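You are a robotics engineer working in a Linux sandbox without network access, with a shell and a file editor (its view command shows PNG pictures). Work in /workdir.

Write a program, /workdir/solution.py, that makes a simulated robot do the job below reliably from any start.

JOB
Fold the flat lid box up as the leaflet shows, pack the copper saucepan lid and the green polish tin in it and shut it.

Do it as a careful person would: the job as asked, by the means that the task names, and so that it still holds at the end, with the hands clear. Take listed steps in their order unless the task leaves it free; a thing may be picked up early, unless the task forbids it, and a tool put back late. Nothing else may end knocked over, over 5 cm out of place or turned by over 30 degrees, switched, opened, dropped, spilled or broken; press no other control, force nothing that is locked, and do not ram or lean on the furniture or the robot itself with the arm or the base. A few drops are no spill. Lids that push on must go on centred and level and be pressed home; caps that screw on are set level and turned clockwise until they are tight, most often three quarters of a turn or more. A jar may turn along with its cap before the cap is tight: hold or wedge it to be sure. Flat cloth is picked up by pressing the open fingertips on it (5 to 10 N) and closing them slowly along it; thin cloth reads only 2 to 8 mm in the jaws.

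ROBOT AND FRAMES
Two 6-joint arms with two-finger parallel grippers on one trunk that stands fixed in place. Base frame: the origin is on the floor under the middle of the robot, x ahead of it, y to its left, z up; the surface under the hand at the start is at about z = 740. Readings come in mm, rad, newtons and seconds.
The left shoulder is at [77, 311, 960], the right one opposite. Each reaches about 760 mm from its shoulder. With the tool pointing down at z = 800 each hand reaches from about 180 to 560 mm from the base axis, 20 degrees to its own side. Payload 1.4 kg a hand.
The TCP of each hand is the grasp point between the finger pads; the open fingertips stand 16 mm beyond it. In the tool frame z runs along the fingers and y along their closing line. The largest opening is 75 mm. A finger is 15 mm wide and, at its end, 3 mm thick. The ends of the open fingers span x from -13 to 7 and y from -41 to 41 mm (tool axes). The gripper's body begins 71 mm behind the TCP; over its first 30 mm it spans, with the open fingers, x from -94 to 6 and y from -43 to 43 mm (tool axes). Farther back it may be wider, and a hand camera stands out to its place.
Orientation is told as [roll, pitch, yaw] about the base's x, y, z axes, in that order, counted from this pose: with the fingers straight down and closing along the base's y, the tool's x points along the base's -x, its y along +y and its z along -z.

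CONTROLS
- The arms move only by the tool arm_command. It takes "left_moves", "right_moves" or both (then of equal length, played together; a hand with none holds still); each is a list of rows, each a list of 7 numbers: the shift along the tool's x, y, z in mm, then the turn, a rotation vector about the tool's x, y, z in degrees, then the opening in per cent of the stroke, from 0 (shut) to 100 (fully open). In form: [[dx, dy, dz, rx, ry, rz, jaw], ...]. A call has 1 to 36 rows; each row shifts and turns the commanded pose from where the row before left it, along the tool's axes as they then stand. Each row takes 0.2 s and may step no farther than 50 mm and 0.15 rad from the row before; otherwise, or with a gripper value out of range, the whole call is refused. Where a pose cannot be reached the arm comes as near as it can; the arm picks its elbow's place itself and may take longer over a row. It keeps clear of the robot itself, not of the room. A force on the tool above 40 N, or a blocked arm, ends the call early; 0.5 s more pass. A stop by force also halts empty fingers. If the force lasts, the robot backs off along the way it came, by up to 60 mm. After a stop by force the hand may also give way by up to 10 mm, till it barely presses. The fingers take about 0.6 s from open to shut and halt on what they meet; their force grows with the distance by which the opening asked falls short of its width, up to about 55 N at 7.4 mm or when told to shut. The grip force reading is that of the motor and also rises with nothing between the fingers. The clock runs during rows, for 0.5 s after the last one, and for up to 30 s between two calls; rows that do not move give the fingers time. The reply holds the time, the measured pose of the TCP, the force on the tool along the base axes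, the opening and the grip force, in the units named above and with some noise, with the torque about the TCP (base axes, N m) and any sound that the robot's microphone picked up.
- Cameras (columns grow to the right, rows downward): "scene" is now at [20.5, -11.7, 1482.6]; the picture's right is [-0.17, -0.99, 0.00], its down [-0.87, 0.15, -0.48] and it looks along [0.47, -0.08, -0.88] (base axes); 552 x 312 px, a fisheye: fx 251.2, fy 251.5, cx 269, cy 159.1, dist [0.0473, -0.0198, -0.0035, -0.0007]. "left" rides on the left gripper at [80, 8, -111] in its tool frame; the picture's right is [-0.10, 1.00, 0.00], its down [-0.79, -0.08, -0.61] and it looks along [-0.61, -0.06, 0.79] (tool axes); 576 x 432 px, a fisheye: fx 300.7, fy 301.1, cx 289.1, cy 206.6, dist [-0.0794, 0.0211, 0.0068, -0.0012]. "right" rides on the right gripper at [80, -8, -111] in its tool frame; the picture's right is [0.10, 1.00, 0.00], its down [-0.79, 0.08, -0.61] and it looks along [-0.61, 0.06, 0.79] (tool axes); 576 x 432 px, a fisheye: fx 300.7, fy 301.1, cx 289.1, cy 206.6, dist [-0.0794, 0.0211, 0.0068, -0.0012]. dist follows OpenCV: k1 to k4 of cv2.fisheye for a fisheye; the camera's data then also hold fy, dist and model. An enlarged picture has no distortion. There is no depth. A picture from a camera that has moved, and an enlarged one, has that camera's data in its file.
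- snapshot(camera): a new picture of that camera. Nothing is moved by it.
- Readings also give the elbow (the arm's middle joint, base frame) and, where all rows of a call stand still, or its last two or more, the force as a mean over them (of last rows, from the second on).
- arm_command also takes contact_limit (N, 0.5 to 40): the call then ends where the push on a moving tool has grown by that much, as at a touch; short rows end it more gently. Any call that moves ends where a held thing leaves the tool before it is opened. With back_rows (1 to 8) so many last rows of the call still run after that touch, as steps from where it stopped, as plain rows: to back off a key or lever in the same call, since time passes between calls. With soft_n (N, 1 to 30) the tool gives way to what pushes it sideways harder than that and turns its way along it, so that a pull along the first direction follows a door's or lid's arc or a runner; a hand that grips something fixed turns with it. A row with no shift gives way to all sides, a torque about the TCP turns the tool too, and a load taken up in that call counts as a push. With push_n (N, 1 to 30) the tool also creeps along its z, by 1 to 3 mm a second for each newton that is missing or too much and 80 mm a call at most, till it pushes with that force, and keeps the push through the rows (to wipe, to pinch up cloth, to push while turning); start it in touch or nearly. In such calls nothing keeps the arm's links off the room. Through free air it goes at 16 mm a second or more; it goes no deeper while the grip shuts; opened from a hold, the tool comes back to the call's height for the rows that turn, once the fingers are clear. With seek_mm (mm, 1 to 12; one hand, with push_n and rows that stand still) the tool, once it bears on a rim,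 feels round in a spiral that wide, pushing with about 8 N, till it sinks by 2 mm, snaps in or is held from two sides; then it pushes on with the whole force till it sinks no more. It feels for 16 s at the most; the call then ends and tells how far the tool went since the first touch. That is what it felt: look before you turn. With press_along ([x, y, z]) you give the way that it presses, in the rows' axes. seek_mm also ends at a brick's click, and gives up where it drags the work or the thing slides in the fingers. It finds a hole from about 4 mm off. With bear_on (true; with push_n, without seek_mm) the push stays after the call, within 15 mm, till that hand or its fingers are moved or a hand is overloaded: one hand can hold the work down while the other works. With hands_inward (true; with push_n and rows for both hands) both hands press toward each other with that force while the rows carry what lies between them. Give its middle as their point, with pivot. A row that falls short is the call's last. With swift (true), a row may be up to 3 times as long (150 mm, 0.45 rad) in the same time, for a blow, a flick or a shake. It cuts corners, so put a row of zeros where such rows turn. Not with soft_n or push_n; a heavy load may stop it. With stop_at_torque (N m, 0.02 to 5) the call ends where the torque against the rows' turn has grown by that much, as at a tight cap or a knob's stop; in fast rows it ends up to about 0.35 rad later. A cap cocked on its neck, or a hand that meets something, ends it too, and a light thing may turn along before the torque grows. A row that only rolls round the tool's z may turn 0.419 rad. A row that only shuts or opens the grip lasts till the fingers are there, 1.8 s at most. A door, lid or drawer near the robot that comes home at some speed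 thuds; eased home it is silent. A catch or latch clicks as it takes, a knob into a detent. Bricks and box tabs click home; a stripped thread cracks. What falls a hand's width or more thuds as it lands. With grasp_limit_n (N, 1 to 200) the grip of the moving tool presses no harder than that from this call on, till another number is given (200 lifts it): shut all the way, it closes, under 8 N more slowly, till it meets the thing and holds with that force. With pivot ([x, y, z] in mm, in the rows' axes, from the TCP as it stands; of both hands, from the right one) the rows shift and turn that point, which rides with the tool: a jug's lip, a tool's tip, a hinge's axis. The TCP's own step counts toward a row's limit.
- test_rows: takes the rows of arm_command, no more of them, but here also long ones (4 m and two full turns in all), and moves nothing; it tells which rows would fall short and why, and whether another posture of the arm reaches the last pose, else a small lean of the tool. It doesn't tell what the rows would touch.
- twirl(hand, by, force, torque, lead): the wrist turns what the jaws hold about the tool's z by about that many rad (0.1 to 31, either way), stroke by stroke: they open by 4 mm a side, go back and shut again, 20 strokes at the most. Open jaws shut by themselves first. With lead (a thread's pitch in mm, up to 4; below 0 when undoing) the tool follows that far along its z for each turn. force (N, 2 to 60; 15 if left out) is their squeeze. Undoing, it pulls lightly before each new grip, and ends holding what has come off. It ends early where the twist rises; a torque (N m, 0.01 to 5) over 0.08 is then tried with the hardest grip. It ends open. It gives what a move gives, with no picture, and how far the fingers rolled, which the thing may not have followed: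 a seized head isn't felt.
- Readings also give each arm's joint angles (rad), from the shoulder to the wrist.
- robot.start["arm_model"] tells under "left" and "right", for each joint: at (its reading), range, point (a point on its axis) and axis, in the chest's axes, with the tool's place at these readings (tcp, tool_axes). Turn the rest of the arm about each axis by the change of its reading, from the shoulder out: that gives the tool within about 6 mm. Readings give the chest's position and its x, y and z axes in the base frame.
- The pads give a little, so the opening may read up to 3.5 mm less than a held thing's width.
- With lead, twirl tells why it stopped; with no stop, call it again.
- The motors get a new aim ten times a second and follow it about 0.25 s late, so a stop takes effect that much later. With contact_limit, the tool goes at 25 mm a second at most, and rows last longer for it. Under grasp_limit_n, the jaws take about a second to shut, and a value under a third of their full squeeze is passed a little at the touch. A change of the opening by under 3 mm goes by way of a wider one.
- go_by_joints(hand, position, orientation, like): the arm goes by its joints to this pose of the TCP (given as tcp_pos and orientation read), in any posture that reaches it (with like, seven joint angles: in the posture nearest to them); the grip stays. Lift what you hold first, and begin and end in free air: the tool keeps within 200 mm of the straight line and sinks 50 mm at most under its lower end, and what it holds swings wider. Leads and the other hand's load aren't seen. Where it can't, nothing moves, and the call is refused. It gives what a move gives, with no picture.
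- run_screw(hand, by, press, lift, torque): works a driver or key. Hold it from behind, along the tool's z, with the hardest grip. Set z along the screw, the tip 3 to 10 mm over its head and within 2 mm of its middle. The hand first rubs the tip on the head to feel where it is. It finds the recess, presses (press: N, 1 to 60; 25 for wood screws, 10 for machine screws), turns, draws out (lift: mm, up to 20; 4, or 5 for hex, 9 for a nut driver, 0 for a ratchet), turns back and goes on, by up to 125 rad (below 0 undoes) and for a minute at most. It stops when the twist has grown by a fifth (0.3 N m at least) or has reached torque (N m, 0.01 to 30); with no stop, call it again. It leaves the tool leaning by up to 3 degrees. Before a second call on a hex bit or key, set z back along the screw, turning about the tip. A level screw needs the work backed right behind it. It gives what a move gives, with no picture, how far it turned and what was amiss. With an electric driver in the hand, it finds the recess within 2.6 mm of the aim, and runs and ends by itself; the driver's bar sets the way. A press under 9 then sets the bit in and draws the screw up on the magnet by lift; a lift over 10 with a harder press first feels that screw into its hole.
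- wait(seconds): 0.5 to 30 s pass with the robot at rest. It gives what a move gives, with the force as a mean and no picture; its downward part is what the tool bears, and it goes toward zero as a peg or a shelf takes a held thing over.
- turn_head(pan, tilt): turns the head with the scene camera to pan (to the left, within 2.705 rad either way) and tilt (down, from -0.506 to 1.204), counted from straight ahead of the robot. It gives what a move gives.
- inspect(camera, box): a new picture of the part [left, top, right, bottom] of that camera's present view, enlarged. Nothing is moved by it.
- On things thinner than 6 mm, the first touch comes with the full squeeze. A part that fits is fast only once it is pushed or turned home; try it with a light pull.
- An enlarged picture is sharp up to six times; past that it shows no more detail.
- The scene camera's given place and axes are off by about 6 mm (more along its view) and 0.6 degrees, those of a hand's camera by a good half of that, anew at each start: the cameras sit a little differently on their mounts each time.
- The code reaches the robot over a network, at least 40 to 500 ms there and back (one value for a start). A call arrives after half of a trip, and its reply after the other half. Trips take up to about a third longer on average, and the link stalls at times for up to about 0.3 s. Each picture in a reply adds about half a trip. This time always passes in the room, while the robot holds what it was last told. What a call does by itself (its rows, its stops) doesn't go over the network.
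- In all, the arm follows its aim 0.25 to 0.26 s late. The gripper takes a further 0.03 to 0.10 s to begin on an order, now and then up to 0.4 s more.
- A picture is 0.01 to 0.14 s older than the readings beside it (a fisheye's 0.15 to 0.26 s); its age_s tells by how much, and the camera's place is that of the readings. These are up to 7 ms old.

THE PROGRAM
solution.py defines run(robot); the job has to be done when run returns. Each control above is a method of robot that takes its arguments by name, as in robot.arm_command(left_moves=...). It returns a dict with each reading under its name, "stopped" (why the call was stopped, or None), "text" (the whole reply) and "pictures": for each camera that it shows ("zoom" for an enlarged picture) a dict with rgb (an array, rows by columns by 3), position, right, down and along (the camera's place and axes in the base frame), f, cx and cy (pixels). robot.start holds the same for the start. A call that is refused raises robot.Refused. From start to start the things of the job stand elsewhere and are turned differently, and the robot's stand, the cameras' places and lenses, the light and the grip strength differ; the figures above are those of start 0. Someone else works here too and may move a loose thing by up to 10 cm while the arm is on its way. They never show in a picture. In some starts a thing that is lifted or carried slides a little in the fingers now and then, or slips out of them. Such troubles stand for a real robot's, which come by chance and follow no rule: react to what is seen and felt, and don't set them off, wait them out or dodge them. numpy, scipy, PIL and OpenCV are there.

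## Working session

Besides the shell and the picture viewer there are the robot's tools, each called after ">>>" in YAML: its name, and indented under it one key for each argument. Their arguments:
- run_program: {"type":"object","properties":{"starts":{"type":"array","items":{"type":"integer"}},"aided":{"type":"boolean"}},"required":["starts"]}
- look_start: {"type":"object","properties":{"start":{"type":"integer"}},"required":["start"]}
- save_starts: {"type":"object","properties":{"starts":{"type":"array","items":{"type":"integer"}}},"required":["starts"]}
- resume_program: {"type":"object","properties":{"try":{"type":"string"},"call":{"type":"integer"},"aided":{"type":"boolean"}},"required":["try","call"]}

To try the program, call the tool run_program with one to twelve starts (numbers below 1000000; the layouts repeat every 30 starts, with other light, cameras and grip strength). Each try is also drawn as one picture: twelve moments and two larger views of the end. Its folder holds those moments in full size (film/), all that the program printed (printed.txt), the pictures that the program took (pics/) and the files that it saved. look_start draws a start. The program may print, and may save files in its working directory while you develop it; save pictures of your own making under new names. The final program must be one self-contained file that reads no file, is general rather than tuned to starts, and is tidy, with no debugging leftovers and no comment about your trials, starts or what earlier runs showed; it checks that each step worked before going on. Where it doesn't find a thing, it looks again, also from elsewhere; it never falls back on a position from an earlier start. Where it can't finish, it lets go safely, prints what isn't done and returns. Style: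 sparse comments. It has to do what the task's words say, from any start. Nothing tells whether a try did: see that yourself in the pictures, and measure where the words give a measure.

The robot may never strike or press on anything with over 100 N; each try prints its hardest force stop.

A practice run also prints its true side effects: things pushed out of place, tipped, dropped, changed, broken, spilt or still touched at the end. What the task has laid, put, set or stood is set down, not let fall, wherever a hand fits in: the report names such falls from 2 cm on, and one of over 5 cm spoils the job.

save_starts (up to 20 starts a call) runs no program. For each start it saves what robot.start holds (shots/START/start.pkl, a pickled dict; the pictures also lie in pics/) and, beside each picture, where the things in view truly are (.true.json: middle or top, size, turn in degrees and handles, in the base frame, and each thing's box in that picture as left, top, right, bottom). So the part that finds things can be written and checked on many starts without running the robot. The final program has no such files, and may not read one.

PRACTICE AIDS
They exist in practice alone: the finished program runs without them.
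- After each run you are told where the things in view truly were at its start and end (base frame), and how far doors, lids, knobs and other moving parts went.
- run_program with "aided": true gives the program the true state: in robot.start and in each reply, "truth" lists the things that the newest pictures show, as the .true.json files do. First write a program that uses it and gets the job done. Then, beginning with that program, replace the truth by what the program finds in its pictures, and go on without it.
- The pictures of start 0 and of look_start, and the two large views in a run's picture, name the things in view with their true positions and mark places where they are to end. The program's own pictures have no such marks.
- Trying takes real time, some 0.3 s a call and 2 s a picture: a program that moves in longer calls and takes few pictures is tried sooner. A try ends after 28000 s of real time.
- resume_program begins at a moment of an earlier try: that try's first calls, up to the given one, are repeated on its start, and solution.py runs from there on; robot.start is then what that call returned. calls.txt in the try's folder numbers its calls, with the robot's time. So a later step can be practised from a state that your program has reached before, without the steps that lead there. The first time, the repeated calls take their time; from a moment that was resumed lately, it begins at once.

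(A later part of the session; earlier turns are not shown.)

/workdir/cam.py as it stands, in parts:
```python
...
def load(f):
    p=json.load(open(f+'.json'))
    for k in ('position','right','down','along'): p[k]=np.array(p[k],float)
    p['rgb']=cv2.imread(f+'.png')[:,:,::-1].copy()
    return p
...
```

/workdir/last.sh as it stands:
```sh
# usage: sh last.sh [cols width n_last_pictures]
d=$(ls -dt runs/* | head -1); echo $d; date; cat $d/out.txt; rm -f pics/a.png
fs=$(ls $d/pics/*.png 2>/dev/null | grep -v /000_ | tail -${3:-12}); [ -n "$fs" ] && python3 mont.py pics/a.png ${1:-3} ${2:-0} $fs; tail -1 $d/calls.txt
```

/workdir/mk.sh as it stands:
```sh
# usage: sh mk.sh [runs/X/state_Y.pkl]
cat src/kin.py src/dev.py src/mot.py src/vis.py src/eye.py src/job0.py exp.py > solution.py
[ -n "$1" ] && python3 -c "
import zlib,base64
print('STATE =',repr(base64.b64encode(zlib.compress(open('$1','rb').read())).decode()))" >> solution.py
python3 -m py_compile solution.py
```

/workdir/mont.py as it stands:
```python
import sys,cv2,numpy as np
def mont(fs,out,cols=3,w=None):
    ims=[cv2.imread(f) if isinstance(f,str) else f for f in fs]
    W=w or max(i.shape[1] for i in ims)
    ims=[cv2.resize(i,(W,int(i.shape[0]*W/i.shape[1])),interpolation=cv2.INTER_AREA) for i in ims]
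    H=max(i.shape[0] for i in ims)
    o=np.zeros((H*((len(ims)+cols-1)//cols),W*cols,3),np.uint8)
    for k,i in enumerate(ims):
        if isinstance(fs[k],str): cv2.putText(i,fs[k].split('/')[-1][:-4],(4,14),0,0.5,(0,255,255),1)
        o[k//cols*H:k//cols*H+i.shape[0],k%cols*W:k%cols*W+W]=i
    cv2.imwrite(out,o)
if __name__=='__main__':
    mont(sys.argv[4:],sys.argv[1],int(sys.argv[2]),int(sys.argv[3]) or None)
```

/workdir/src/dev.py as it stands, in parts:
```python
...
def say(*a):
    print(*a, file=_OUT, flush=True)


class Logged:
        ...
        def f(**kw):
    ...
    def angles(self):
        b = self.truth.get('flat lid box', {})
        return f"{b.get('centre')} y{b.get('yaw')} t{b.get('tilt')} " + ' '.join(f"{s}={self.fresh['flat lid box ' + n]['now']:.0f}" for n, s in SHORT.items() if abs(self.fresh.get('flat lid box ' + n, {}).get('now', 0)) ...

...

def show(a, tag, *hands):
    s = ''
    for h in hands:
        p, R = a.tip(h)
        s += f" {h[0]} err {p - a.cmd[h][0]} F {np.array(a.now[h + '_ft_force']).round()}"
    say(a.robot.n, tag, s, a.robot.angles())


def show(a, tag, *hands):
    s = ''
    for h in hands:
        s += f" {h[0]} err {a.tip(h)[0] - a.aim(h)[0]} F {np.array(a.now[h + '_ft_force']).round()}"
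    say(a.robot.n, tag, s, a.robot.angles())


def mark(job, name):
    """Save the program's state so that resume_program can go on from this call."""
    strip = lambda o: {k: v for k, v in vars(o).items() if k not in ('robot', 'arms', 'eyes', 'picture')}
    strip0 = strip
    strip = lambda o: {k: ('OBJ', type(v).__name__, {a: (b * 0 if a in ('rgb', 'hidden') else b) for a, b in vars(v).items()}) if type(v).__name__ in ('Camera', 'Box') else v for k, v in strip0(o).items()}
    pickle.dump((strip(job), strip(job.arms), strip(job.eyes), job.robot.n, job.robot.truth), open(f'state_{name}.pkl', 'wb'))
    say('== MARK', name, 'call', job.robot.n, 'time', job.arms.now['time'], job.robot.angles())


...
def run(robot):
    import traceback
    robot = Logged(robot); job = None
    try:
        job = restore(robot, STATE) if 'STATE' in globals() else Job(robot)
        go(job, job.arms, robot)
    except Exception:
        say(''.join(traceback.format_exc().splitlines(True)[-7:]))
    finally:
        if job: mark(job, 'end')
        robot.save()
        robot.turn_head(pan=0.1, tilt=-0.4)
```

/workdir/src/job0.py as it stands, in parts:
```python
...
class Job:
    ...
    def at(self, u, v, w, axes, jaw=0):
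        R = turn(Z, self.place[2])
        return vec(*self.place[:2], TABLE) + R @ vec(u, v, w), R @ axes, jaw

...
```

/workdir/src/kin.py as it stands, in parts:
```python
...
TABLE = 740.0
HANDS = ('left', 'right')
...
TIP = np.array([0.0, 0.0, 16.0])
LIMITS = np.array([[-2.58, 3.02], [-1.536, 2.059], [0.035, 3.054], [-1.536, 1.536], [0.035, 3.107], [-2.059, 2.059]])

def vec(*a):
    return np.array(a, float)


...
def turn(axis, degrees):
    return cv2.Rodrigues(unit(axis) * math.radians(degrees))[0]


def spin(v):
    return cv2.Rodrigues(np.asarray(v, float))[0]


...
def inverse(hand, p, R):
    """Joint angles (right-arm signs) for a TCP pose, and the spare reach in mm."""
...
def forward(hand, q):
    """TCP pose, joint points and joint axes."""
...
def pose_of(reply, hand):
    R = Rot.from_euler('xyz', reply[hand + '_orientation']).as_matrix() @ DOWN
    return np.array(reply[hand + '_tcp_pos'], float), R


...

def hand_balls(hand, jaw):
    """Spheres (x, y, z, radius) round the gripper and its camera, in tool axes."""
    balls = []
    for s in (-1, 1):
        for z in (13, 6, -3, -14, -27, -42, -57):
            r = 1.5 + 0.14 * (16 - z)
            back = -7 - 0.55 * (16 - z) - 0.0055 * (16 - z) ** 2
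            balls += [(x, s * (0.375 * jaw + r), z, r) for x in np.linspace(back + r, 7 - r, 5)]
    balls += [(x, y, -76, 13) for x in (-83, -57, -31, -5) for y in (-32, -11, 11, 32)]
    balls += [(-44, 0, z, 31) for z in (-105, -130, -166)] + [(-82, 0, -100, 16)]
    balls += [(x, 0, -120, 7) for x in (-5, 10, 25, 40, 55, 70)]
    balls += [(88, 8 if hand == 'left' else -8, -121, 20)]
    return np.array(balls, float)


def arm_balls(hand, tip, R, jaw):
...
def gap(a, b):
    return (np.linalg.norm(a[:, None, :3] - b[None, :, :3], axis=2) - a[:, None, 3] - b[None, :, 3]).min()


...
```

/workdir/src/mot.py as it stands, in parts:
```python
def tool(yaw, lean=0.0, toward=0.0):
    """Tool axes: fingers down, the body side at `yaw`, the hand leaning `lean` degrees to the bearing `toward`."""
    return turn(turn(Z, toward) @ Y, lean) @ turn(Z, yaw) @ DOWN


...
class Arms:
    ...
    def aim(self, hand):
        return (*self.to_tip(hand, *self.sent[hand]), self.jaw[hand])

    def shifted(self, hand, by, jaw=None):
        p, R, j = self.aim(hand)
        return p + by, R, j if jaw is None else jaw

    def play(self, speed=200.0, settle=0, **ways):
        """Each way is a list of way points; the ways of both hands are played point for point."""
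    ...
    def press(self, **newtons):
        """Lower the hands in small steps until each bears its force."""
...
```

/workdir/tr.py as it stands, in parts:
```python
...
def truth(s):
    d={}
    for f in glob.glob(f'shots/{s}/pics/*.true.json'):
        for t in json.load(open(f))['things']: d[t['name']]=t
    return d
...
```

View /workdir/runs/020_start1/film.png

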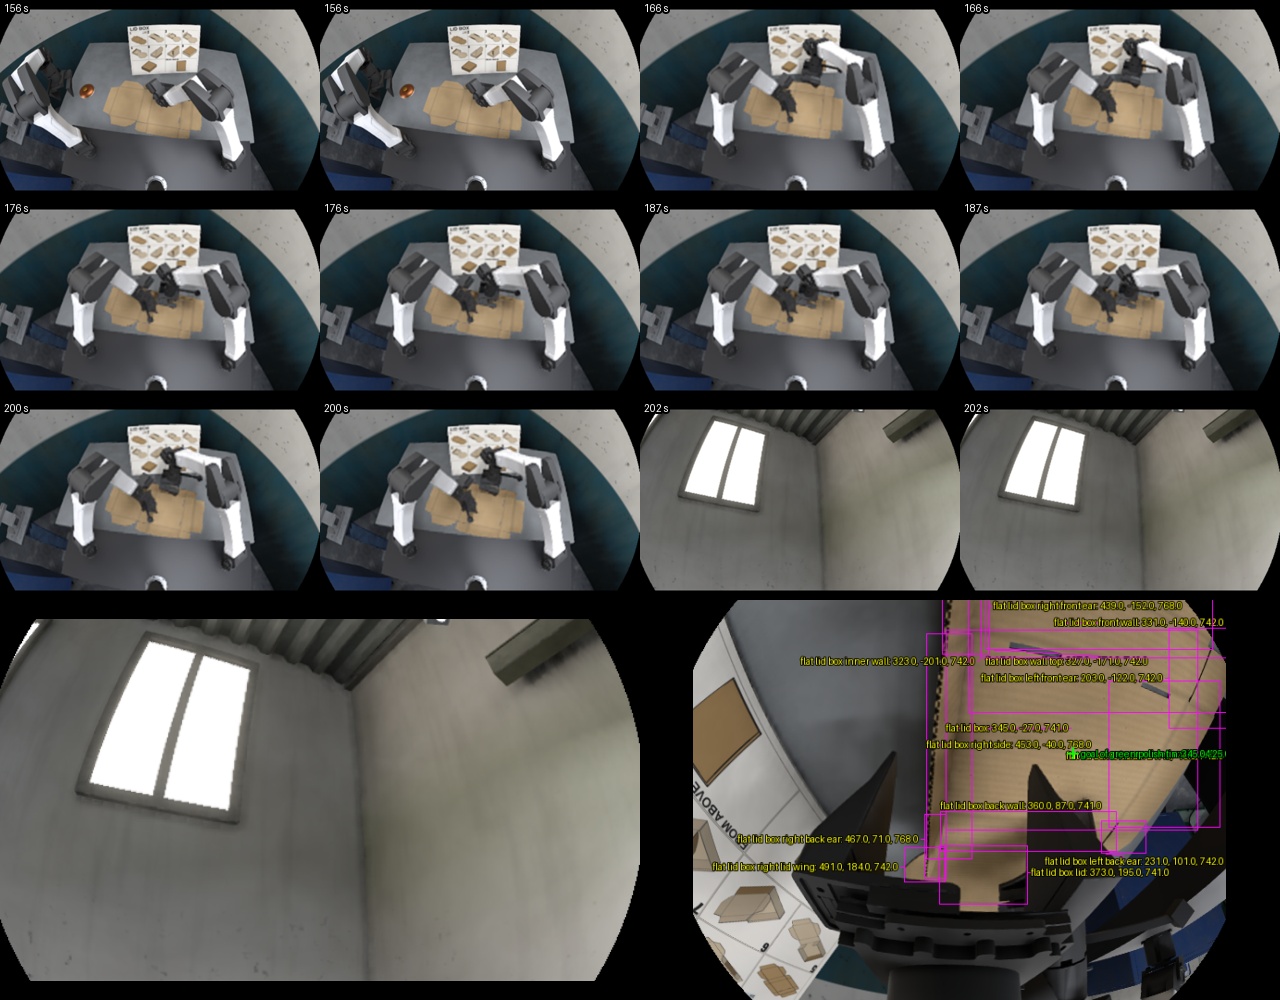

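```bash
cd /workdir && sed -i '/robot.turn_head(pan=0.1, tilt=-0.4)/d' src/dev.py && cat > t.py <<'E'
exec(open('src/kin.py').read())
import pickle
np.set_printoptions(precision=2,suppress=True,linewidth=200)
D=[]
base=pickle.load(open('runs/012_start1/log.pkl','rb'))
for chain in (base, base[:32]+pickle.load(open('runs/017_start1/log.pkl','rb'))[:26]+pickle.load(open('runs/018_start1/log.pkl','rb')), pickle.load(open('runs/011_start21/log.pkl','rb'))):
    sent={h:pose_of(chain[0][2],h) for h in HANDS}
    for name,kw,r in chain:
        if name!='arm_command': continue
        if r['stopped']: break
        for h in HANDS:
            p,R=sent[h]
            for row in kw.get(h+'_moves',[]):
                p=p+R@np.array(row[:3]); R=R@spin(np.radians(row[3:6]))
            sent[h]=p,R
            if h+'_moves' not in kw: continue
            q=inverse(h,*pose_of(r,h))[0]; qc=inverse(h,p,R)[0]
            P,_,pts,ax=forward(h,q)
            F=np.array(r[h+'_ft_force']); M=np.array(r[h+'_moment'])
            tau=np.array([a@(np.cross((P-pt)/1000,F)+M) for pt,a in zip(pts,ax)])
            D.append((q-qc,tau))
D=np.array(D)
for j in range(6):
    k=np.polyfit(D[:,0,j],D[:,1,j],1); print(j,k,'res',np.std(D[:,1,j]-np.polyval(k,D[:,0,j])),'range',np.percentile(D[:,1,j],[0,25,50,75,100]), np.degrees(np.percentile(D[:,0,j],[0,25,50,75,100])))
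E
python3 t.py
```

```text
0 [173.43  -0.05] res 0.6099079610217499 range [-4.56 -0.25  0.05  0.28  2.75] [-0.7  -0.08  0.04  0.12  0.5 ]
1 [309.32  -0.76] res 1.718052473148633 range [-10.27  -5.71  -1.05   0.4    1.38] [-1.89 -0.78 -0.22  0.07  0.81]
2 [139.74  -0.55] res 2.095386595456357 range [-6.03 -2.8  -1.21  1.24  2.76] [-1.37 -0.54 -0.24  0.11  1.3 ]
3 [9.89 0.16] res 0.9854205430139213 range [-2.69 -0.6   0.33  1.02  2.64] [-6.72 -0.19  0.07  0.85  2.35]
4 [12.52  0.02] res 0.19259011948161694 range [-0.36 -0.02  0.17  0.31  2.37] [-0.42  0.07  0.43  1.14 10.36]
5 [ 9.57 -0.01] res 0.1332703875391186 range [-0.43 -0.13 -0.02  0.07  0.37] [-1.68 -0.39  0.08  0.2   0.65]
```

```bash
cd /workdir && cat >> t.py <<'E'
for d in D[::4]: print(np.degrees(d[0]), d[1])
E
python3 t.py | tail -n +7
```

```text
[-0.2   0.23 -0.31  0.21 -0.16  0.2 ] [-0.02 -0.48 -1.28 -0.74 -0.11  0.14]
[ 0.08  0.16 -0.05  0.05  0.55 -0.18] [-0.31  0.5   1.57  1.02  0.19 -0.07]
[ 0.08 -0.05 -0.02 -0.16  0.43  0.06] [ 0.07  0.55  1.78  1.07  0.07 -0.09]
[ 0.04  0.43 -0.28  0.31 -0.14  0.42] [ 0.07 -0.03 -1.09 -0.77 -0.1  -0.05]
[ 0.04 -0.48  0.29 -0.19  0.1   0.2 ] [-0.41 -1.26 -1.71 -1.17  0.2  -0.13]
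[ 0.16 -1.13  0.05  0.96  0.56  0.31] [ 0.37 -5.71 -2.8   0.23  0.19  0.07]
[ 0.13 -1.16 -0.92  2.35  0.84  0.42] [ 0.42 -9.06 -5.17 -0.22  0.11 -0.01]
[-0.08 -1.54 -0.36 -0.31  1.77 -0.7 ] [-0.45 -7.88 -3.65  0.65  0.26  0.04]
[ 0.05 -0.24 -0.13 -1.32  1.97 -0.29] [-0.22 -2.97 -1.43 -0.44  0.76 -0.22]
[ 0.07 -1.18 -0.58 -0.31  2.45 -0.74] [-0.26 -8.75 -5.24 -0.59  0.52 -0.27]
[-0.02 -1.89  0.19 -1.52  2.58 -0.92] [-1.04 -9.07 -4.31  0.58  0.56 -0.1 ]
[-0.2   0.35 -0.57  0.45  0.17  0.06] [-0.31  0.51  1.62  1.03  0.08  0.22]
[ 0.   -0.22  0.26 -0.13 -0.16  0.13] [-0.06  0.4   1.35  0.88 -0.02 -0.08]
[ 0.09 -0.04  0.22 -0.55  0.5   0.55] [ 0.54 -0.04  0.87  0.61 -0.28  0.03]
[ 0.04 -0.17  0.16 -0.02 -0.08 -0.39] [-0.04  0.96  1.32  0.6   0.08 -0.11]
[ 0.16 -1.07 -0.27  1.61  0.82  0.22] [ 1.2  -8.25 -4.91 -0.57 -0.03 -0.11]
[-0.16  0.3   0.02 -0.37  0.29 -0.87] [ 0.15  1.06  0.42  0.02 -0.29  0.03]
[ 0.16 -0.53 -0.68  1.56  1.33  0.2 ] [ 1.26 -6.34 -3.35 -0.17  0.3  -0.07]
[ 0.08 -1.22  0.23  1.18  0.77  0.14] [ 0.12 -4.42 -0.48  2.25  0.33  0.28]
[ 0.04 -0.22 -0.54  0.36  2.03 -0.62] [ 0.93 -3.7  -1.96 -0.46  0.48 -0.26]
[-0.13 -0.9  -0.4   0.71  0.63 -0.04] [-0.18 -7.73 -4.61 -0.6   0.24 -0.08]
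[ 0.29 -0.45 -0.54  1.54  2.36  0.15] [ 1.17 -3.62 -0.44  0.95  0.85 -0.02]
[-0.32  0.38  0.3  -1.69  1.5  -0.71] [-0.98  0.1  -1.61 -1.53  0.29 -0.26]
[-0.24  0.07 -0.09 -2.44  3.03 -0.71] [-1.67 -1.65 -2.66 -1.62  0.73 -0.34]
[-0.23 -0.21 -0.54 -4.    4.08 -1.04] [-2.57 -2.83 -1.73 -0.36  1.23 -0.2 ]
[-0.33 -0.21  0.15  0.01 -0.16  0.07] [ 0.11 -0.1   0.42  0.5  -0.09  0.05]
[-0.14  0.15 -0.34  0.53  0.22 -0.48] [ 0.13 -0.35 -1.61 -1.13 -0.01  0.02]
[ 0.08  0.06 -0.06 -0.06  0.55  0.  ] [ 0.03  0.37  1.6   1.11  0.08 -0.11]
[-0.04  0.45 -0.3   0.34 -0.08  0.2 ] [ 0.3  -0.12 -1.21 -0.86 -0.18 -0.08]
[-0.11  0.35 -1.07  0.62  0.13  0.21] [ 0.28 -1.05 -1.77 -1.61 -0.07 -0.15]
[-0.01 -0.08 -0.87  0.85  0.12  0.15] [-0.25 -0.45  1.57  2.27  0.12  0.28]
[ 0.12 -0.78 -1.33  2.22  0.33  0.12] [-0.34 -9.04 -5.43 -1.09  0.24 -0.17]
[-0.06 -1.39 -0.58  1.62  0.59  0.18] [-0.05 -9.31 -5.21 -0.37  0.03  0.01]
[ 0.12  0.21 -0.35  0.22  0.37 -0.45] [-0.43  1.38  0.82  0.3  -0.12  0.06]
```

```bash
cd /workdir && python3 - <<'E'
s=open('src/kin.py').read()
s=s.replace('''def hand_balls(''','''def pushing(hand, point, force):
    """The way point to command so that the soft arm stands at `point` while its tip exerts `force`."""
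    tip, R, jaw = point
    q = inverse(hand, tip - R @ TIP, R)[0]
    p0, R0, pts, axes = forward(hand, q)
    p1, R1, _, _ = forward(hand, q + (np.cross(tip - pts, force) * axes).sum(1) / STIFFNESS)
    return tip + p1 + R1 @ TIP - p0 - R0 @ TIP, R1 @ R0.T @ R, jaw


def hand_balls(''')
s=s.replace("LIMITS = ","STIFFNESS = np.array([200e3, 300e3, 250e3, 20e3, 13e3, 12e3])\nLIMITS = ")
open('src/kin.py','w').write(s)
E
cat > exp.py <<'E'


def hold(job, h, u, v, R, N=18):
    a, W = job.arms, job.at
    a.play(**{h: [W(u, v, w, R) for w in (100, 20, 11, 6, 3)] + [pushing(h, W(u, v, 3, R), -Z * N * k) for k in (0.3, 0.6, 1)]})
    show(a, 'hold', h)
    a.press(**{h: N - 3})


def side_pose(job, h, s, du, w, jaw, force=(0, 0), roll=-8, V=-40, lean=5):
    R = turn(Y, -s * roll) @ tool(90, lean, -90)
    p = vec(s * (101.5 + du), V, w) + turn(Y, -s * roll) @ vec(-s * jaw * 0.375, 0, 0)
    return pushing(h, job.at(*p, R, jaw), turn(Z, job.place[2]) @ vec(s * force[0], 0, force[1]))


def go(job, a, robot):
    W = job.at
    h = 'right'
    for s in (1, -1):
        c = robot.truth['flat lid box']; job.place = vec(*c['centre'][:2], c['yaw'])
        hold(job, 'left', -35 * s, 50, tool(-90, 20, 90))
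        P = lambda *x, **k: side_pose(job, h, s, *x, **k)
        def arc(th, r=55.5, jaw=100, push=6):
            c, n = math.cos(math.radians(th)), math.sin(math.radians(th))
            up = 1 + th / 30
            return P(r * c, r * n, jaw, (-push * c - up * n, up * c))
        for top in (35, 140):
            a.play(right=[P(64, w, 100) for w in (70, 20, 10, 4, 0, -4)]); show(a, 'down', h)
            a.play(right=[P(55.5, 0, 100, (-6, -4))]); show(a, 'in', h)
            a.play(right=[P(55.5, 0, 100, (-6, -1))] + [arc(t) for t in (2, 6, 12, 20)]); show(a, 20, h)
            a.play(right=[arc(t) for t in (28, 35)]); show(a, 35, h)
            if top == 35:
                a.play(right=[P(64, 30, 100)]); show(a, 'off', h)
        a.play(right=[arc(t, r, j, f) for t, r, j, f in ((50, 54, 80, 5), (70, 50, 55, 3), (90, 46, 30, 0))]); show(a, 90, h)
        a.play(right=[arc(t, 44, 30, 0) for t in (105, 120, 135, 142)], settle=18); show(a, 140, h)
        a.play(right=[arc(100, 50, 30, 0), P(25, 60, 30), P(25, 100, 100)]); show(a, 'free', h)
        a.play(left=[W(-35 * s, 50, w, tool(-90, 20, 90)) for w in (6, 100)]); show(a, 'done')
        mark(job, f'side{s}')
E
sh mk.sh runs/012_start1/state_cal.pkl
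```

```text
(no output)
```

>>> resume_program:
  try: "012_start1"
  call: 32
  aided: true

```text
start 1: the program ran to its end; ended at 75 s after 11 calls; force stops 0; side effects: lid box is still touched; picture: runs/021_start1/film.png
truly, at the start (base frame, mm): flat lid box middle [333.0, -13.0, 741.0], turned -8.0 degrees; copper saucepan lid middle [421.0, 488.0, 755.0], turned -132.0 degrees; flat lid box inside top [333.0, -11.0, 743.0], turned -8.0 degrees; green polish tin middle [524.0, -278.0, 749.0], turned 120.0 degrees; flat lid box front wall middle [317.0, -126.0, 741.0], turned to -0.0 degrees (shut 90.0, open 0.0); flat lid box wall top middle [313.0, -157.0, 741.0], turned to -0.0 degrees (shut 90.0, open 0.0); flat lid box inner wall middle [309.0, -187.0, 741.0], turned to -0.0 degrees (shut 90.0, open 0.0); flat lid box left front ear middle [190.0, -107.0, 741.0], turned to -0.0 degrees (shut 90.0, open 0.0); flat lid box right front ear middle [445.0, -142.0, 741.0], turned to -0.0 degrees (shut 90.0, open 0.0); flat lid box left side middle [205.0, 5.0, 741.0], turned to 0.0 degrees (shut 90.0, open 0.0); flat lid box right side middle [461.0, -31.0, 741.0], turned to 0.0 degrees (shut 90.0, open 0.0); flat lid box back wall middle [349.0, 100.0, 741.0], turned to -0.0 degrees (shut 90.0, open 0.0); flat lid box left back ear middle [221.0, 116.0, 741.0], turned to 0.0 degrees (shut 90.0, open 0.0); flat lid box right back ear middle [476.0, 81.0, 741.0], turned to 0.0 degrees (shut 90.0, open 0.0); flat lid box lid flap middle [378.0, 312.0, 741.0], turned to 0.0 degrees (shut 90.0, open 0.0); flat lid box lid middle [364.0, 208.0, 741.0], turned to 0.0 degrees (shut 90.0, open 0.0)
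truly, at the end (base frame, mm): flat lid box middle [333.0, -13.0, 741.0], turned -8.0 degrees; copper saucepan lid middle [421.0, 488.0, 755.0], turned -132.0 degrees; flat lid box inside top [333.0, -11.0, 743.0], turned -8.0 degrees; green polish tin middle [524.0, -278.0, 749.0], turned 120.0 degrees; flat lid box back wall middle [349.0, 100.0, 741.0], turned to 0.1 degrees (shut 90.0, open 0.0); flat lid box right side middle [461.0, -31.0, 742.0], turned to 0.0 degrees (shut 90.0, open 0.0); flat lid box right front ear middle [445.0, -142.0, 742.0], turned to -0.0 degrees (shut 90.0, open 0.0); flat lid box left back ear middle [221.0, 116.0, 742.0], turned to 0.1 degrees (shut 90.0, open 0.0); flat lid box left side middle [205.0, 5.0, 742.0], turned to 0.1 degrees (shut 90.0, open 0.0); flat lid box front wall middle [317.0, -126.0, 742.0], turned to -0.0 degrees (shut 90.0, open 0.0); flat lid box wall top middle [313.0, -157.0, 742.0], turned to -0.0 degrees (shut 90.0, open 0.0); flat lid box inner wall middle [309.0, -187.0, 742.0], turned to -0.0 degrees (shut 90.0, open 0.0); flat lid box lid middle [364.0, 208.0, 742.0], turned to -0.1 degrees (shut 90.0, open 0.0); flat lid box right back ear middle [476.0, 81.0, 742.0], turned to 0.1 degrees (shut 90.0, open 0.0); flat lid box left lid wing middle [247.0, 228.0, 742.0], turned to 0.0 degrees (shut 90.0, open 0.0); flat lid box left front ear middle [190.0, -107.0, 742.0], turned to -0.0 degrees (shut 90.0, open 0.0)
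truly, parts that move: flat lid box front wall turns from 90 (shut) to 0 (open) degrees: -0 at the start, -0 to -0 on the way, -0 at the end; flat lid box wall top turns from 90 (shut) to 0 (open) degrees: -0 at the start, -0 to -0 on the way, -0 at the end; flat lid box inner wall turns from 90 (shut) to 0 (open) degrees: -0 at the start, -0 to -0 on the way, -0 at the end; flat lid box left front ear turns from 90 (shut) to 0 (open) degrees: -0 at the start, -0 to -0 on the way, -0 at the end; flat lid box right front ear turns from 90 (shut) to 0 (open) degrees: -0 at the start, -0 to -0 on the way, -0 at the end; flat lid box left side turns from 90 (shut) to 0 (open) degrees: 0 at the start, 0 to 0.1 on the way, 0.1 at the end; flat lid box right side turns from 90 (shut) to 0 (open) degrees: 0 at the start, 0 to 0 on the way, 0 at the end; flat lid box back wall turns from 90 (shut) to 0 (open) degrees: -0 at the start, -0 to 0.1 on the way, 0.1 at the end
```

```bash
cd /workdir && sh last.sh
```

```text
runs/021_start1
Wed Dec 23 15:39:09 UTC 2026
33 hold  l err [  8.4 -11.7  11. ] F [-2.  1. 27.] [333.0, -13.0, 741.0] y-8.0 t0 
34 down  r err [-0.   0.2  4.8] F [-5. -2.  8.] [333.0, -13.0, 741.0] y-8.0 t0 
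35 in  r err [27.1 -1.1  3.2] F [9. 1. 8.] [333.0, -13.0, 741.0] y-8.0 t0 
36 20  r err [ 6.9  0.  -2.9] F [ 6.  4. -2.] [333.0, -13.0, 741.0] y-8.0 t0 
37 35  r err [ 2.2 -0.8 -2.5] F [10.  5. -3.] [333.0, -13.0, 741.0] y-8.0 t0 
38 off  r err [-1.   1.7  0.3] F [-8. -5.  1.] [333.0, -13.0, 741.0] y-8.0 t0 
39 down  r err [0.6 1.1 4.9] F [ 5.  4. 10.] [333.0, -13.0, 741.0] y-8.0 t0 
40 in  r err [27.6  0.2  3. ] F [9. 0. 9.] [333.0, -13.0, 741.0] y-8.0 t0 
41 20  r err [ 8.6 -0.  -3.9] F [ 6.  4. -0.] [333.0, -13.0, 741.0] y-8.0 t0 
42 35  r err [-0.1 -2.  -2.7] F [-1. -0. -2.] [333.0, -13.0, 741.0] y-8.0 t0 
    ~~^^^^^^^^^^^^^^^^^^^^^^
  File "solution.py", line 647, in go
    a.play(right=[arc(t, r, j, f) for t, r, j, f in ((50, 54, 80, 5), (70, 50, 55, 3), (90, 46, 30, 0))]); show(a, 90, h)
    ~~~~~~^^^^^^^^^^^^^^^^^^^^^^^^^^^^^^^^^^^^^^^^^^^^^^^^^^^^^^^^^^^^^^^^^^^^^^^^^^^^^^^^^^^^^^^^^^^^^^^
  File "solution.py", line 300, in play
    raise Stopped(trouble)
<run_path>.Stopped: right hand out of reach, approached as far as the arm can: row 3 (row 3: the arm would meet the other arm; short by 8.0 mm and 0.0 rad)

== MARK end call 43 time 75.1 [333.0, -13.0, 741.0] y-8.0 t0 
real time 16.659751176834106 calls 43
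43 75.1 s arm_command
```

```bash
cd /workdir && python3 - <<'E'
s=open('src/dev.py').read()
i=s.index('def show('); j=s.index('def mark(')
s=s[:i]+'''def show(a, tag, *hands):
    s = ''
    b = a.robot.truth.get('flat lid box'); place = vec(*b['centre'][:2], b['yaw']) if b else JOB[0].place
    for h in hands:
        p, R = a.tip(h); B = turn(Z, place[2]).T
        s += f" {h[0]} at {B @ (p - vec(*place[:2], TABLE))} o{a.now[h + '_opening']:.0f} err {(B @ (p - a.aim(h)[0])).round()} F {(B @ a.now[h + '_ft_force']).round()}"
    g = gap(*[arm_balls(h, *a.aim(h)) for h in HANDS])
    say(a.robot.n, tag, ' '.join(s.replace('. ', ' ').replace('.]', ']').replace('[ ', '[').split()), f'gap{g:.0f}' if g < 60 else '', a.robot.angles())


JOB = []


'''+s[j:]
s=s.replace("        go(job, job.arms, robot)","        JOB.append(job); go(job, job.arms, robot)")
s=s.replace('''return f"{b.get('centre')} y{b.get('yaw')} t{b.get('tilt')} "''','''return (f"| {b['centre'][0]:.0f},{b['centre'][1]:.0f},{b['centre'][2] - 741:.0f} y{b['yaw']:.0f} t{b['tilt']} " if b else '')''')
s=s.replace("> 0.5)","> 1.5)").replace("splitlines(True)[-7:]))","splitlines(True)[-1:]), [f.lineno for f in traceback.extract_tb(__import__('sys').exc_info()[2])])\n        if job: show(job.arms, 'crash', *HANDS)")
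open('src/dev.py','w').write(s)
s=open('exp.py').read()
s=s.replace("""            a.play(right=[P(55.5, 0, 100, (-6, -4))]); show(a, 'in', h)
            a.play(right=[P(55.5, 0, 100, (-6, -1))] + [arc(t) for t in (2, 6, 12, 20)]); show(a, 20, h)""","""            for w in (-3, -1, 1, 3):
                a.play(right=[P(55.5, w, 100, (-6, 0))]); show(a, 'in', h)
            a.play(right=[arc(t) for t in (6, 12, 20)]); show(a, 20, h)""").replace("-35 * s, 50, tool(-90, 20, 90)","-45 * s, 60, tool(-90, 25, 90)").replace("W(-35 * s, 50, w, tool(-90, 20, 90))","W(-45 * s, 60, w, tool(-90, 25, 90))")
open('exp.py','w').write(s)
E
sh mk.sh runs/012_start1/state_cal.pkl
```

```text
(no output)
```

>>> resume_program:
  try: "012_start1"
  call: 32
  aided: true

```text
start 1: the program ran to its end; ended at 89 s after 20 calls; force stops 0; side effects: lid box is still touched; picture: runs/022_start1/film.png
truly, at the start (base frame, mm): flat lid box middle [333.0, -13.0, 741.0], turned -8.0 degrees; copper saucepan lid middle [421.0, 488.0, 755.0], turned -132.0 degrees; flat lid box inside top [333.0, -11.0, 743.0], turned -8.0 degrees; green polish tin middle [524.0, -278.0, 749.0], turned 120.0 degrees; flat lid box front wall middle [317.0, -126.0, 741.0], turned to -0.0 degrees (shut 90.0, open 0.0); flat lid box wall top middle [313.0, -157.0, 741.0], turned to -0.0 degrees (shut 90.0, open 0.0); flat lid box inner wall middle [309.0, -187.0, 741.0], turned to -0.0 degrees (shut 90.0, open 0.0); flat lid box left front ear middle [190.0, -107.0, 741.0], turned to -0.0 degrees (shut 90.0, open 0.0); flat lid box right front ear middle [445.0, -142.0, 741.0], turned to -0.0 degrees (shut 90.0, open 0.0); flat lid box left side middle [205.0, 5.0,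 741.0], turned to 0.0 degrees (shut 90.0, open 0.0); flat lid box right side middle [461.0, -31.0, 741.0], turned to 0.0 degrees (shut 90.0, open 0.0); flat lid box back wall middle [349.0, 100.0, 741.0], turned to -0.0 degrees (shut 90.0, open 0.0); flat lid box left back ear middle [221.0, 116.0, 741.0], turned to 0.0 degrees (shut 90.0, open 0.0); flat lid box right back ear middle [476.0, 81.0, 741.0], turned to 0.0 degrees (shut 90.0, open 0.0); flat lid box lid flap middle [378.0, 312.0, 741.0], turned to 0.0 degrees (shut 90.0, open 0.0); flat lid box lid middle [364.0, 208.0, 741.0], turned to 0.0 degrees (shut 90.0, open 0.0)
truly, at the end (base frame, mm): flat lid box middle [333.0, -13.0, 741.0], turned -8.0 degrees; copper saucepan lid middle [421.0, 488.0, 755.0], turned -132.0 degrees; flat lid box inside top [333.0, -12.0, 743.0], turned -8.0 degrees; green polish tin middle [524.0, -278.0, 749.0], turned 120.0 degrees; flat lid box back wall middle [349.0, 100.0, 741.0], turned to 0.1 degrees (shut 90.0, open 0.0); flat lid box left back ear middle [221.0, 116.0, 742.0], turned to 0.1 degrees (shut 90.0, open 0.0); flat lid box left side middle [205.0, 5.0, 742.0], turned to 0.1 degrees (shut 90.0, open 0.0); flat lid box right side middle [461.0, -32.0, 742.0], turned to 0.0 degrees (shut 90.0, open 0.0); flat lid box right front ear middle [445.0, -143.0, 742.0], turned to -0.0 degrees (shut 90.0, open 0.0); flat lid box front wall middle [317.0, -127.0, 742.0], turned to -0.0 degrees (shut 90.0, open 0.0); flat lid box lid middle [364.0, 208.0, 742.0], turned to -0.1 degrees (shut 90.0, open 0.0); flat lid box left lid wing middle [247.0, 228.0, 742.0], turned to 0.0 degrees (shut 90.0, open 0.0); flat lid box wall top middle [312.0, -157.0, 742.0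], turned to -0.0 degrees (shut 90.0, open 0.0); flat lid box right back ear middle [476.0, 80.0, 742.0], turned to 0.1 degrees (shut 90.0, open 0.0); flat lid box inner wall middle [308.0, -187.0, 742.0], turned to -0.0 degrees (shut 90.0, open 0.0); flat lid box left front ear middle [189.0, -107.0, 742.0], turned to -0.0 degrees (shut 90.0, open 0.0)
truly, parts that move: flat lid box front wall turns from 90 (shut) to 0 (open) degrees: -0 at the start, -0 to -0 on the way, -0 at the end; flat lid box wall top turns from 90 (shut) to 0 (open) degrees: -0 at the start, -0 to -0 on the way, -0 at the end; flat lid box inner wall turns from 90 (shut) to 0 (open) degrees: -0 at the start, -0 to -0 on the way, -0 at the end; flat lid box left front ear turns from 90 (shut) to 0 (open) degrees: -0 at the start, -0 to -0 on the way, -0 at the end; flat lid box right front ear turns from 90 (shut) to 0 (open) degrees: -0 at the start, -0 to -0 on the way, -0 at the end; flat lid box left side turns from 90 (shut) to 0 (open) degrees: 0 at the start, 0 to 0.1 on the way, 0.1 at the end; flat lid box right side turns from 90 (shut) to 0 (open) degrees: 0 at the start, 0 to 10.6 on the way, 0 at the end; flat lid box back wall turns from 90 (shut) to 0 (open) degrees: -0 at the start, -0 to 0.1 on the way, 0.1 at the end
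```

```bash
cd /workdir && sh last.sh
```

```text
runs/022_start1
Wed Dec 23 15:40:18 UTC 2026
33 hold l at [-47.4 63.1 3.1] o0 err [10 -14 11] F [-2 1 27]  | 333,-13,0 y-8 t0 
34 down r at [127.9 -39.9 5.7] o75 err [-0 0 4] F [-7 -4 8]  | 333,-13,0 y-8 t0 
35 in r at [122.7 -38.2 5.4] o75 err [27 3 3] F [5 -2 7]  | 333,-13,0 y-8 t0 
36 in r at [122.8 -38.2 5.8] o75 err [27 3 1] F [0 -4 6]  | 333,-13,0 y-8 t0 
37 in r at [121.4 -38 6.3] o75 err [25 3 -1] F [1 -3 4]  | 333,-13,0 y-8 t0 
38 in r at [117.9 -37.4 7.7] o75 err [22 3 -1] F [4 1 1]  | 333,-13,0 y-8 t0 
39 20 r at [114.9 -37.2 18.9] o75 err [23 4 -8] F [12 3 -3]  | 333,-13,0 y-8 t0 S+=11
40 35 r at [87.9 -41.5 36.3] o75 err [2 -1 -3] F [6 5 -2] gap57 | 333,-13,0 y-8 t0 
41 off r at [128.3 -39.8 36.1] o75 err [-0 0 1] F [2 3 -0]  | 333,-13,0 y-8 t0 
42 down r at [127.3 -40.4 6.5] o75 err [-1 -0 5] F [-6 -5 7]  | 333,-13,0 y-8 t0 
43 in r at [122.1 -39.4 5.5] o75 err [26 2 3] F [9 2 8]  | 333,-13,0 y-8 t0 
44 in r at [122.2 -39.4 5.6] o75 err [26 2 1] F [3 -3 7]  | 333,-13,0 y-8 t0 
45 in r at [115.8 -37.8 6.8] o75 err [20 3 -0] F [-4 -5 4]  | 333,-13,0 y-8 t0 
46 in r at [116 -37.9 7.3] o75 err [20 3 -2] F [3 -0 2]  | 333,-13,0 y-8 t0 
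47 20 r at [98.6 -40.4 24 ] o75 err [6 0 -2] F [6 5 -1]  | 333,-13,0 y-8 t0 
48 35 r at [87.5 -43.2 36.5] o75 err [2 -2 -3] F [6 4 -2] gap57 | 333,-13,0 y-8 t0 
49 90 r at [75.8 -41.9 45.3] o22 err [1 -1 -3] F [5 5 -0]  | 333,-13,0 y-8 t0 
50 140 r at [42.8 -41.5 24.4] o22 err [1 -1 -1] F [3 3 -1] gap29 | 333,-13,0 y-8 t0 
51 free r at [89.2 -41.1 103.2] o75 err [-0 -1 -2] F [8 6 0]  | 333,-13,0 y-8 t0 
<run_path>.Stopped: left hand out of reach, approached as far as the arm can: row 1 (row 1: the arm would meet the other arm; short by 17.0 mm and 0.052 rad)
 [229, 650, 299]
52 crash l at [-46.2 61.6 5.2] o0 err [0 0 0] F [-2 2 23] r at [89 -41.2 103.1] o75 err [-0 -1 -2] F [5 4 -1]  | 333,-13,0 y-8 t0 
== MARK end call 52 time 89.0 | 333,-13,0 y-8 t0 
real time 26.878143787384033 calls 52
52 89.0 s arm_command
```

```bash
cd /workdir && python3 - <<'E'
s=open('exp.py').read()
s=s[:s.index('def go(')]+'''def go(job, a, robot):
    W = job.at
    h = 'right'
    hold(job, 'left', 0, 65, tool(-80, 28, 90), 16)
    for s, roll, F in ((1, -8, 11), (-1, -15, 11)):
        P = lambda *x, **k: side_pose(job, h, s, *x, roll=roll, V=-55, **k)
        def arc(th, r=55.5, jaw=100, push=F):
            c, n = math.cos(math.radians(th)), math.sin(math.radians(th))
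            up = min(3.5, 1 + th / 6)
            return P(r * c, r * n, jaw, (-push * c - up * n, up * c - push * n))
        for top in (1, 2):
          try:
            a.play(right=[P(61, w, 100) for w in (70, 20, 10, 4, 0, -3)]); show(a, 'down', h)
            a.play(right=[P(55.5, 0, 100, (-F, -3))]); show(a, 'in', h)
            for ts in ((0, 3), (6, 10), (15, 20), (27, 35)):
                a.play(right=[arc(t) for t in ts]); show(a, ts, h)
            a.play(right=[P(64, 30, 100), P(64, 70, 100)]); show(a, 'off', h)
          except Stopped as e:
            show(a, e, h); a.play(right=[a.shifted(h, vec(0, -30, 60))])
'''
open('exp.py','w').write(s)
E
sh mk.sh runs/012_start1/state_cal.pkl
```

```text
(no output)
```

>>> resume_program:
  try: "012_start1"
  call: 32
  aided: true

```text
start 1: the program ran to its end; ended at 86 s after 19 calls; force stops 0; side effects: lid box is still touched; picture: runs/023_start1/film.png
truly, at the start (base frame, mm): flat lid box middle [333.0, -13.0, 741.0], turned -8.0 degrees; copper saucepan lid middle [421.0, 488.0, 755.0], turned -132.0 degrees; flat lid box inside top [333.0, -11.0, 743.0], turned -8.0 degrees; green polish tin middle [524.0, -278.0, 749.0], turned 120.0 degrees; flat lid box front wall middle [317.0, -126.0, 741.0], turned to -0.0 degrees (shut 90.0, open 0.0); flat lid box wall top middle [313.0, -157.0, 741.0], turned to -0.0 degrees (shut 90.0, open 0.0); flat lid box inner wall middle [309.0, -187.0, 741.0], turned to -0.0 degrees (shut 90.0, open 0.0); flat lid box left front ear middle [190.0, -107.0, 741.0], turned to -0.0 degrees (shut 90.0, open 0.0); flat lid box right front ear middle [445.0, -142.0, 741.0], turned to -0.0 degrees (shut 90.0, open 0.0); flat lid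 box left side middle [205.0, 5.0, 741.0], turned to 0.0 degrees (shut 90.0, open 0.0); flat lid box right side middle [461.0, -31.0, 741.0], turned to 0.0 degrees (shut 90.0, open 0.0); flat lid box back wall middle [349.0, 100.0, 741.0], turned to -0.0 degrees (shut 90.0, open 0.0); flat lid box left back ear middle [221.0, 116.0, 741.0], turned to 0.0 degrees (shut 90.0, open 0.0); flat lid box right back ear middle [476.0, 81.0, 741.0], turned to 0.0 degrees (shut 90.0, open 0.0); flat lid box lid flap middle [378.0, 312.0, 741.0], turned to 0.0 degrees (shut 90.0, open 0.0); flat lid box lid middle [364.0, 208.0, 741.0], turned to 0.0 degrees (shut 90.0, open 0.0)
truly, at the end (base frame, mm): flat lid box middle [328.0, -13.0, 741.0], turned -10.0 degrees; copper saucepan lid middle [421.0, 488.0, 755.0], turned -132.0 degrees; flat lid box inside top [328.0, -11.0, 743.0], turned -10.0 degrees; green polish tin middle [524.0, -278.0, 749.0], turned 120.0 degrees; flat lid box back wall middle [347.0, 100.0, 741.0], turned to 0.1 degrees (shut 90.0, open 0.0); flat lid box right back ear middle [474.0, 76.0, 742.0], turned to 0.2 degrees (shut 90.0, open 0.0); flat lid box left back ear middle [220.0, 119.0, 742.0], turned to 0.1 degrees (shut 90.0, open 0.0); flat lid box right side middle [456.0, -35.0, 741.0], turned to 0.1 degrees (shut 90.0, open 0.0); flat lid box lid middle [365.0, 207.0, 742.0], turned to -0.1 degrees (shut 90.0, open 0.0); flat lid box left side middle [201.0, 8.0, 742.0], turned to 0.1 degrees (shut 90.0, open 0.0); flat lid box left front ear middle [182.0, -103.0, 742.0], turned to -0.0 degrees (shut 90.0, open 0.0); flat lid box front wall middle [309.0, -126.0, 742.0], turned to 0.2 degrees (shut 90.0, open 0.0); flat lid box right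 lid wing middle [483.0, 191.0, 742.0], turned to -0.0 degrees (shut 90.0, open 0.0); flat lid box left lid wing middle [249.0, 230.0, 742.0], turned to -0.0 degrees (shut 90.0, open 0.0); flat lid box wall top middle [304.0, -156.0, 742.0], turned to -0.0 degrees (shut 90.0, open 0.0); flat lid box inner wall middle [299.0, -186.0, 742.0], turned to -0.0 degrees (shut 90.0, open 0.0)
truly, parts that move: flat lid box front wall turns from 90 (shut) to 0 (open) degrees: -0 at the start, -0 to 0.2 on the way, 0.2 at the end; flat lid box wall top turns from 90 (shut) to 0 (open) degrees: -0 at the start, -0 to -0 on the way, -0 at the end; flat lid box inner wall turns from 90 (shut) to 0 (open) degrees: -0 at the start, -0 to -0 on the way, -0 at the end; flat lid box left front ear turns from 90 (shut) to 0 (open) degrees: -0 at the start, -0 to -0 on the way, -0 at the end; flat lid box right front ear turns from 90 (shut) to 0 (open) degrees: -0 at the start, -0 to -0 on the way, -0 at the end; flat lid box left side turns from 90 (shut) to 0 (open) degrees: 0 at the start, 0 to 0.1 on the way, 0.1 at the end; flat lid box right side turns from 90 (shut) to 0 (open) degrees: 0 at the start, 0 to 9.2 on the way, 0.1 at the end; flat lid box back wall turns from 90 (shut) to 0 (open) degrees: -0 at the start, -0 to 0.2 on the way, 0.1 at the end
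```

```bash
cd /workdir && sh last.sh
```

```text
runs/023_start1
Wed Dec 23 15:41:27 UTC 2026
33 hold l at [-0.9 69 4.1] o0 err [ 9 -13 13] F [-1 1 26]  | 333,-13,0 y-8 t0 
34 down r at [126.4 -53.7 6.4] o75 err [1 -0 4] F [6 5 5] gap44 | 333,-13,0 y-8 t0 
35 in r at [120.1 -52.7 5.6] o75 err [43 3 0] F [12 0 9] gap23 | 333,-13,0 y-8 t0 
36 (0, 3) r at [114.9 -51.8 7.5] o75 err [38 4 -4] F [6 -1 2] gap24 | 333,-13,0 y-8 t0 
37 (6, 10) r at [114.1 -51.4 9.6] o75 err [39 4 -9] F [15 3 -4] gap23 | 333,-13,0 y-8 t0 
38 (15, 20) r at [114.4 -51.7 17.8] o75 err [38 2 -9] F [8 -2 -2] gap23 | 329,-13,0 y-9 t0 S+=9
39 (27, 35) r at [86.1 -56.7 28.8] o74 err [14 -3 -9] F [13 6 -9] gap26 | 329,-13,0 y-9 t0 
40 off r at [132 -51.4 68.7] o75 err [-1 -1 -7] F [-4 -3 -0]  | 329,-13,0 y-9 t0 
41 down r at [129.9 -51 6.2] o75 err [-1 -0 4] F [-2 -2 6] gap44 | 329,-13,0 y-9 t0 
42 in r at [124.2 -50.4 5.4] o75 err [43 3 0] F [12 2 8] gap23 | 329,-13,0 y-9 t0 
43 (0, 3) r at [114.4 -49.6 8 ] o75 err [33 4 -4] F [10 4 3] gap24 | 329,-13,0 y-9 t0 
44 (6, 10) r at [94.8 -50.3 15.4] o75 err [13 2 -3] F [3 2 0] gap23 | 328,-13,0 y-10 t0 
45 (15, 20) r at [81.4 -56.4 24.9] o75 err [3 -4 -2] F [7 2 -2] gap23 | 328,-13,0 y-10 t0 
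46 (27, 35) r at [76.4 -57.4 34.9] o75 err [2 -5 -2] F [7 2 -2] gap26 | 328,-13,0 y-10 t0 
47 off r at [134.6 -46.8 71.8] o75 err [-1 1 -3] F [-3 -2 -0]  | 328,-13,0 y-10 t0 
48 right hand out of reach, approached as far as the arm can: row 7 (row 7: the arm would meet the robot's body; short by 33.0 mm and 0.052 rad) r at [-86.6 -59.1 77.5] o75 err [0 0 0] F [2 4 -1] gap50 | 328,-13,0 y-10 t0 
50 right hand out of reach, approached as far as the arm can: row 2 (row 2: the arm would meet the robot's body; short by 34.0 mm and 0.035 rad) r at [-102.3 -71.4 106.1] o75 err [0 0 0] F [-0 1 2]  | 328,-13,0 y-10 t0 
== MARK end call 51 time 85.4 | 328,-13,0 y-10 t0 
real time 26.882453203201294 calls 51
51 85.4 s arm_command
```

```bash
cd /workdir
python3 - <<'E'
s=open('exp.py').read()
s=s[:s.index('def go(')]+'''def go(job, a, robot):
    W = job.at
    h = 'right'
    for s, lims in ((1, (11, 13, 15, 17, 17, 17)), (-1, (13, 13, 13, 13, 13, 13))):
        def pose(roll, gap, dz, inset, V=-10, jaw=None):
            S = turn(Y, -s * roll); R = S @ tool(90, 3, -90)
            p = vec(s * (101.5 - inset), V, 3 + 3 * math.sin(math.radians(max(roll, 0)))) + S @ vec(s * gap / 2, 0, 0)
            return W(p[0], p[1], p[2] + dz, R, gap / 0.75 if jaw is None else jaw)
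        def rep(tag):
            show(a, (tag, a.now['right_opening'], a.now['right_gripper_force']), 'right')
        try:
            c = robot.truth['flat lid box']; job.place = vec(*c['centre'][:2], c['yaw'])
            i0 = 13
            a.play(right=[pose(-2.5, 75, z, i0) for z in (70, 20, 10, 5, 1, -3, -6)])
            a.press(right=19); dz = a.aim('right')[0][2] - pose(-2.5, 75, 0, i0)[0][2]
            rep(f'down {dz:.1f}')
            a.play(right=[pose(-2.5, 75, dz, i0, jaw=0)], grasp_limit_n=lims[0], settle=1); rep('grip')
            g = a.now['right_opening']
            for roll, lim in zip((5, 12, 19, 26, 33, 40), lims):
                dz += np.clip((a.now['right_ft_force'][2] - 20) / 3, -1.5, 1.5)
                a.play(right=[pose(roll, g, dz, i0 - (75 - g) / 2 + 10, jaw=0)], grasp_limit_n=lim); rep(roll)
            p, R, j = a.aim('right')
            a.play(right=[(p + 8 * Z, R, 100), (p + 70 * Z, R, 100)], settle=1); rep('open')
        except Stopped as e:
            rep(e); a.play(right=[a.shifted('right', 0, 100), a.shifted('right', 70 * Z, 100)]); rep('up')
'''
open('exp.py','w').write(s)
E
sh mk.sh runs/012_start1/state_cal.pkl
```

```text
(no output)
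```

>>> resume_program:
  try: "012_start1"
  call: 32
  aided: true

```text
start 1: the program ran to its end; ended at 89 s after 14 calls; force stops 0; side effects: none; picture: runs/024_start1/film.png
truly, at the start (base frame, mm): flat lid box middle [333.0, -13.0, 741.0], turned -8.0 degrees; copper saucepan lid middle [421.0, 488.0, 755.0], turned -132.0 degrees; flat lid box inside top [333.0, -11.0, 743.0], turned -8.0 degrees; green polish tin middle [524.0, -278.0, 749.0], turned 120.0 degrees; flat lid box front wall middle [317.0, -126.0, 741.0], turned to -0.0 degrees (shut 90.0, open 0.0); flat lid box wall top middle [313.0, -157.0, 741.0], turned to -0.0 degrees (shut 90.0, open 0.0); flat lid box inner wall middle [309.0, -187.0, 741.0], turned to -0.0 degrees (shut 90.0, open 0.0); flat lid box left front ear middle [190.0, -107.0, 741.0], turned to -0.0 degrees (shut 90.0, open 0.0); flat lid box right front ear middle [445.0, -142.0, 741.0], turned to -0.0 degrees (shut 90.0, open 0.0); flat lid box left side middle [205.0, 5.0, 741.0], turned to 0.0 degrees (shut 90.0, open 0.0); flat lid box right side middle [461.0, -31.0, 741.0], turned to 0.0 degrees (shut 90.0, open 0.0); flat lid box back wall middle [349.0, 100.0, 741.0], turned to -0.0 degrees (shut 90.0, open 0.0); flat lid box left back ear middle [221.0, 116.0, 741.0], turned to 0.0 degrees (shut 90.0, open 0.0); flat lid box right back ear middle [476.0, 81.0, 741.0], turned to 0.0 degrees (shut 90.0, open 0.0); flat lid box lid flap middle [378.0, 312.0, 741.0], turned to 0.0 degrees (shut 90.0, open 0.0); flat lid box lid middle [364.0, 208.0, 741.0], turned to 0.0 degrees (shut 90.0, open 0.0)
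truly, at the end (base frame, mm): flat lid box middle [341.0, -14.0, 741.0], turned -7.0 degrees; copper saucepan lid middle [421.0, 488.0, 755.0], turned -132.0 degrees; flat lid box inside top [341.0, -12.0, 743.0], turned -7.0 degrees; green polish tin middle [524.0, -278.0, 749.0], turned 120.0 degrees; flat lid box left side middle [212.0, 2.0, 742.0], turned to 0.1 degrees (shut 90.0, open 0.0); flat lid box left front ear middle [198.0, -109.0, 742.0], turned to 0.0 degrees (shut 90.0, open 0.0); flat lid box left back ear middle [227.0, 114.0, 742.0], turned to 0.1 degrees (shut 90.0, open 0.0); flat lid box front wall middle [326.0, -127.0, 742.0], turned to 0.0 degrees (shut 90.0, open 0.0); flat lid box wall top middle [322.0, -158.0, 742.0], turned to 0.0 degrees (shut 90.0, open 0.0); flat lid box back wall middle [355.0, 99.0, 742.0], turned to 0.0 degrees (shut 90.0, open 0.0); flat lid box inner wall middle [318.0, -188.0, 742.0], turned to -0.0 degrees (shut 90.0, open 0.0); flat lid box lid flap middle [382.0, 311.0, 741.0], turned to 0.0 degrees (shut 90.0, open 0.0); flat lid box right side middle [469.0, -30.0, 745.0], turned to 7.2 degrees (shut 90.0, open 0.0); flat lid box left lid wing middle [252.0, 226.0, 742.0], turned to 0.0 degrees (shut 90.0, open 0.0); flat lid box right front ear middle [454.0, -142.0, 745.0], turned to 0.0 degrees (shut 90.0, open 0.0); flat lid box lid middle [369.0, 208.0, 742.0], turned to -0.0 degrees (shut 90.0, open 0.0)
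truly, parts that move: flat lid box front wall turns from 90 (shut) to 0 (open) degrees: -0 at the start, -0 to 0.1 on the way, 0 at the end; flat lid box wall top turns from 90 (shut) to 0 (open) degrees: -0 at the start, -0 to -0 on the way, 0 at the end; flat lid box inner wall turns from 90 (shut) to 0 (open) degrees: -0 at the start, -0 to -0 on the way, -0 at the end; flat lid box left front ear turns from 90 (shut) to 0 (open) degrees: -0 at the start, -0 to -0 on the way, 0 at the end; flat lid box right front ear turns from 90 (shut) to 0 (open) degrees: -0 at the start, -0 to -0 on the way, 0 at the end; flat lid box left side turns from 90 (shut) to 0 (open) degrees: 0 at the start, 0 to 0.1 on the way, 0.1 at the end; flat lid box right side turns from 90 (shut) to 0 (open) degrees: 0 at the start, 0 to 20.4 on the way, 7.2 at the end; flat lid box back wall turns from 90 (shut) to 0 (open) degrees: -0 at the start, -0 to 0.1 on the way, 0 at the end
```

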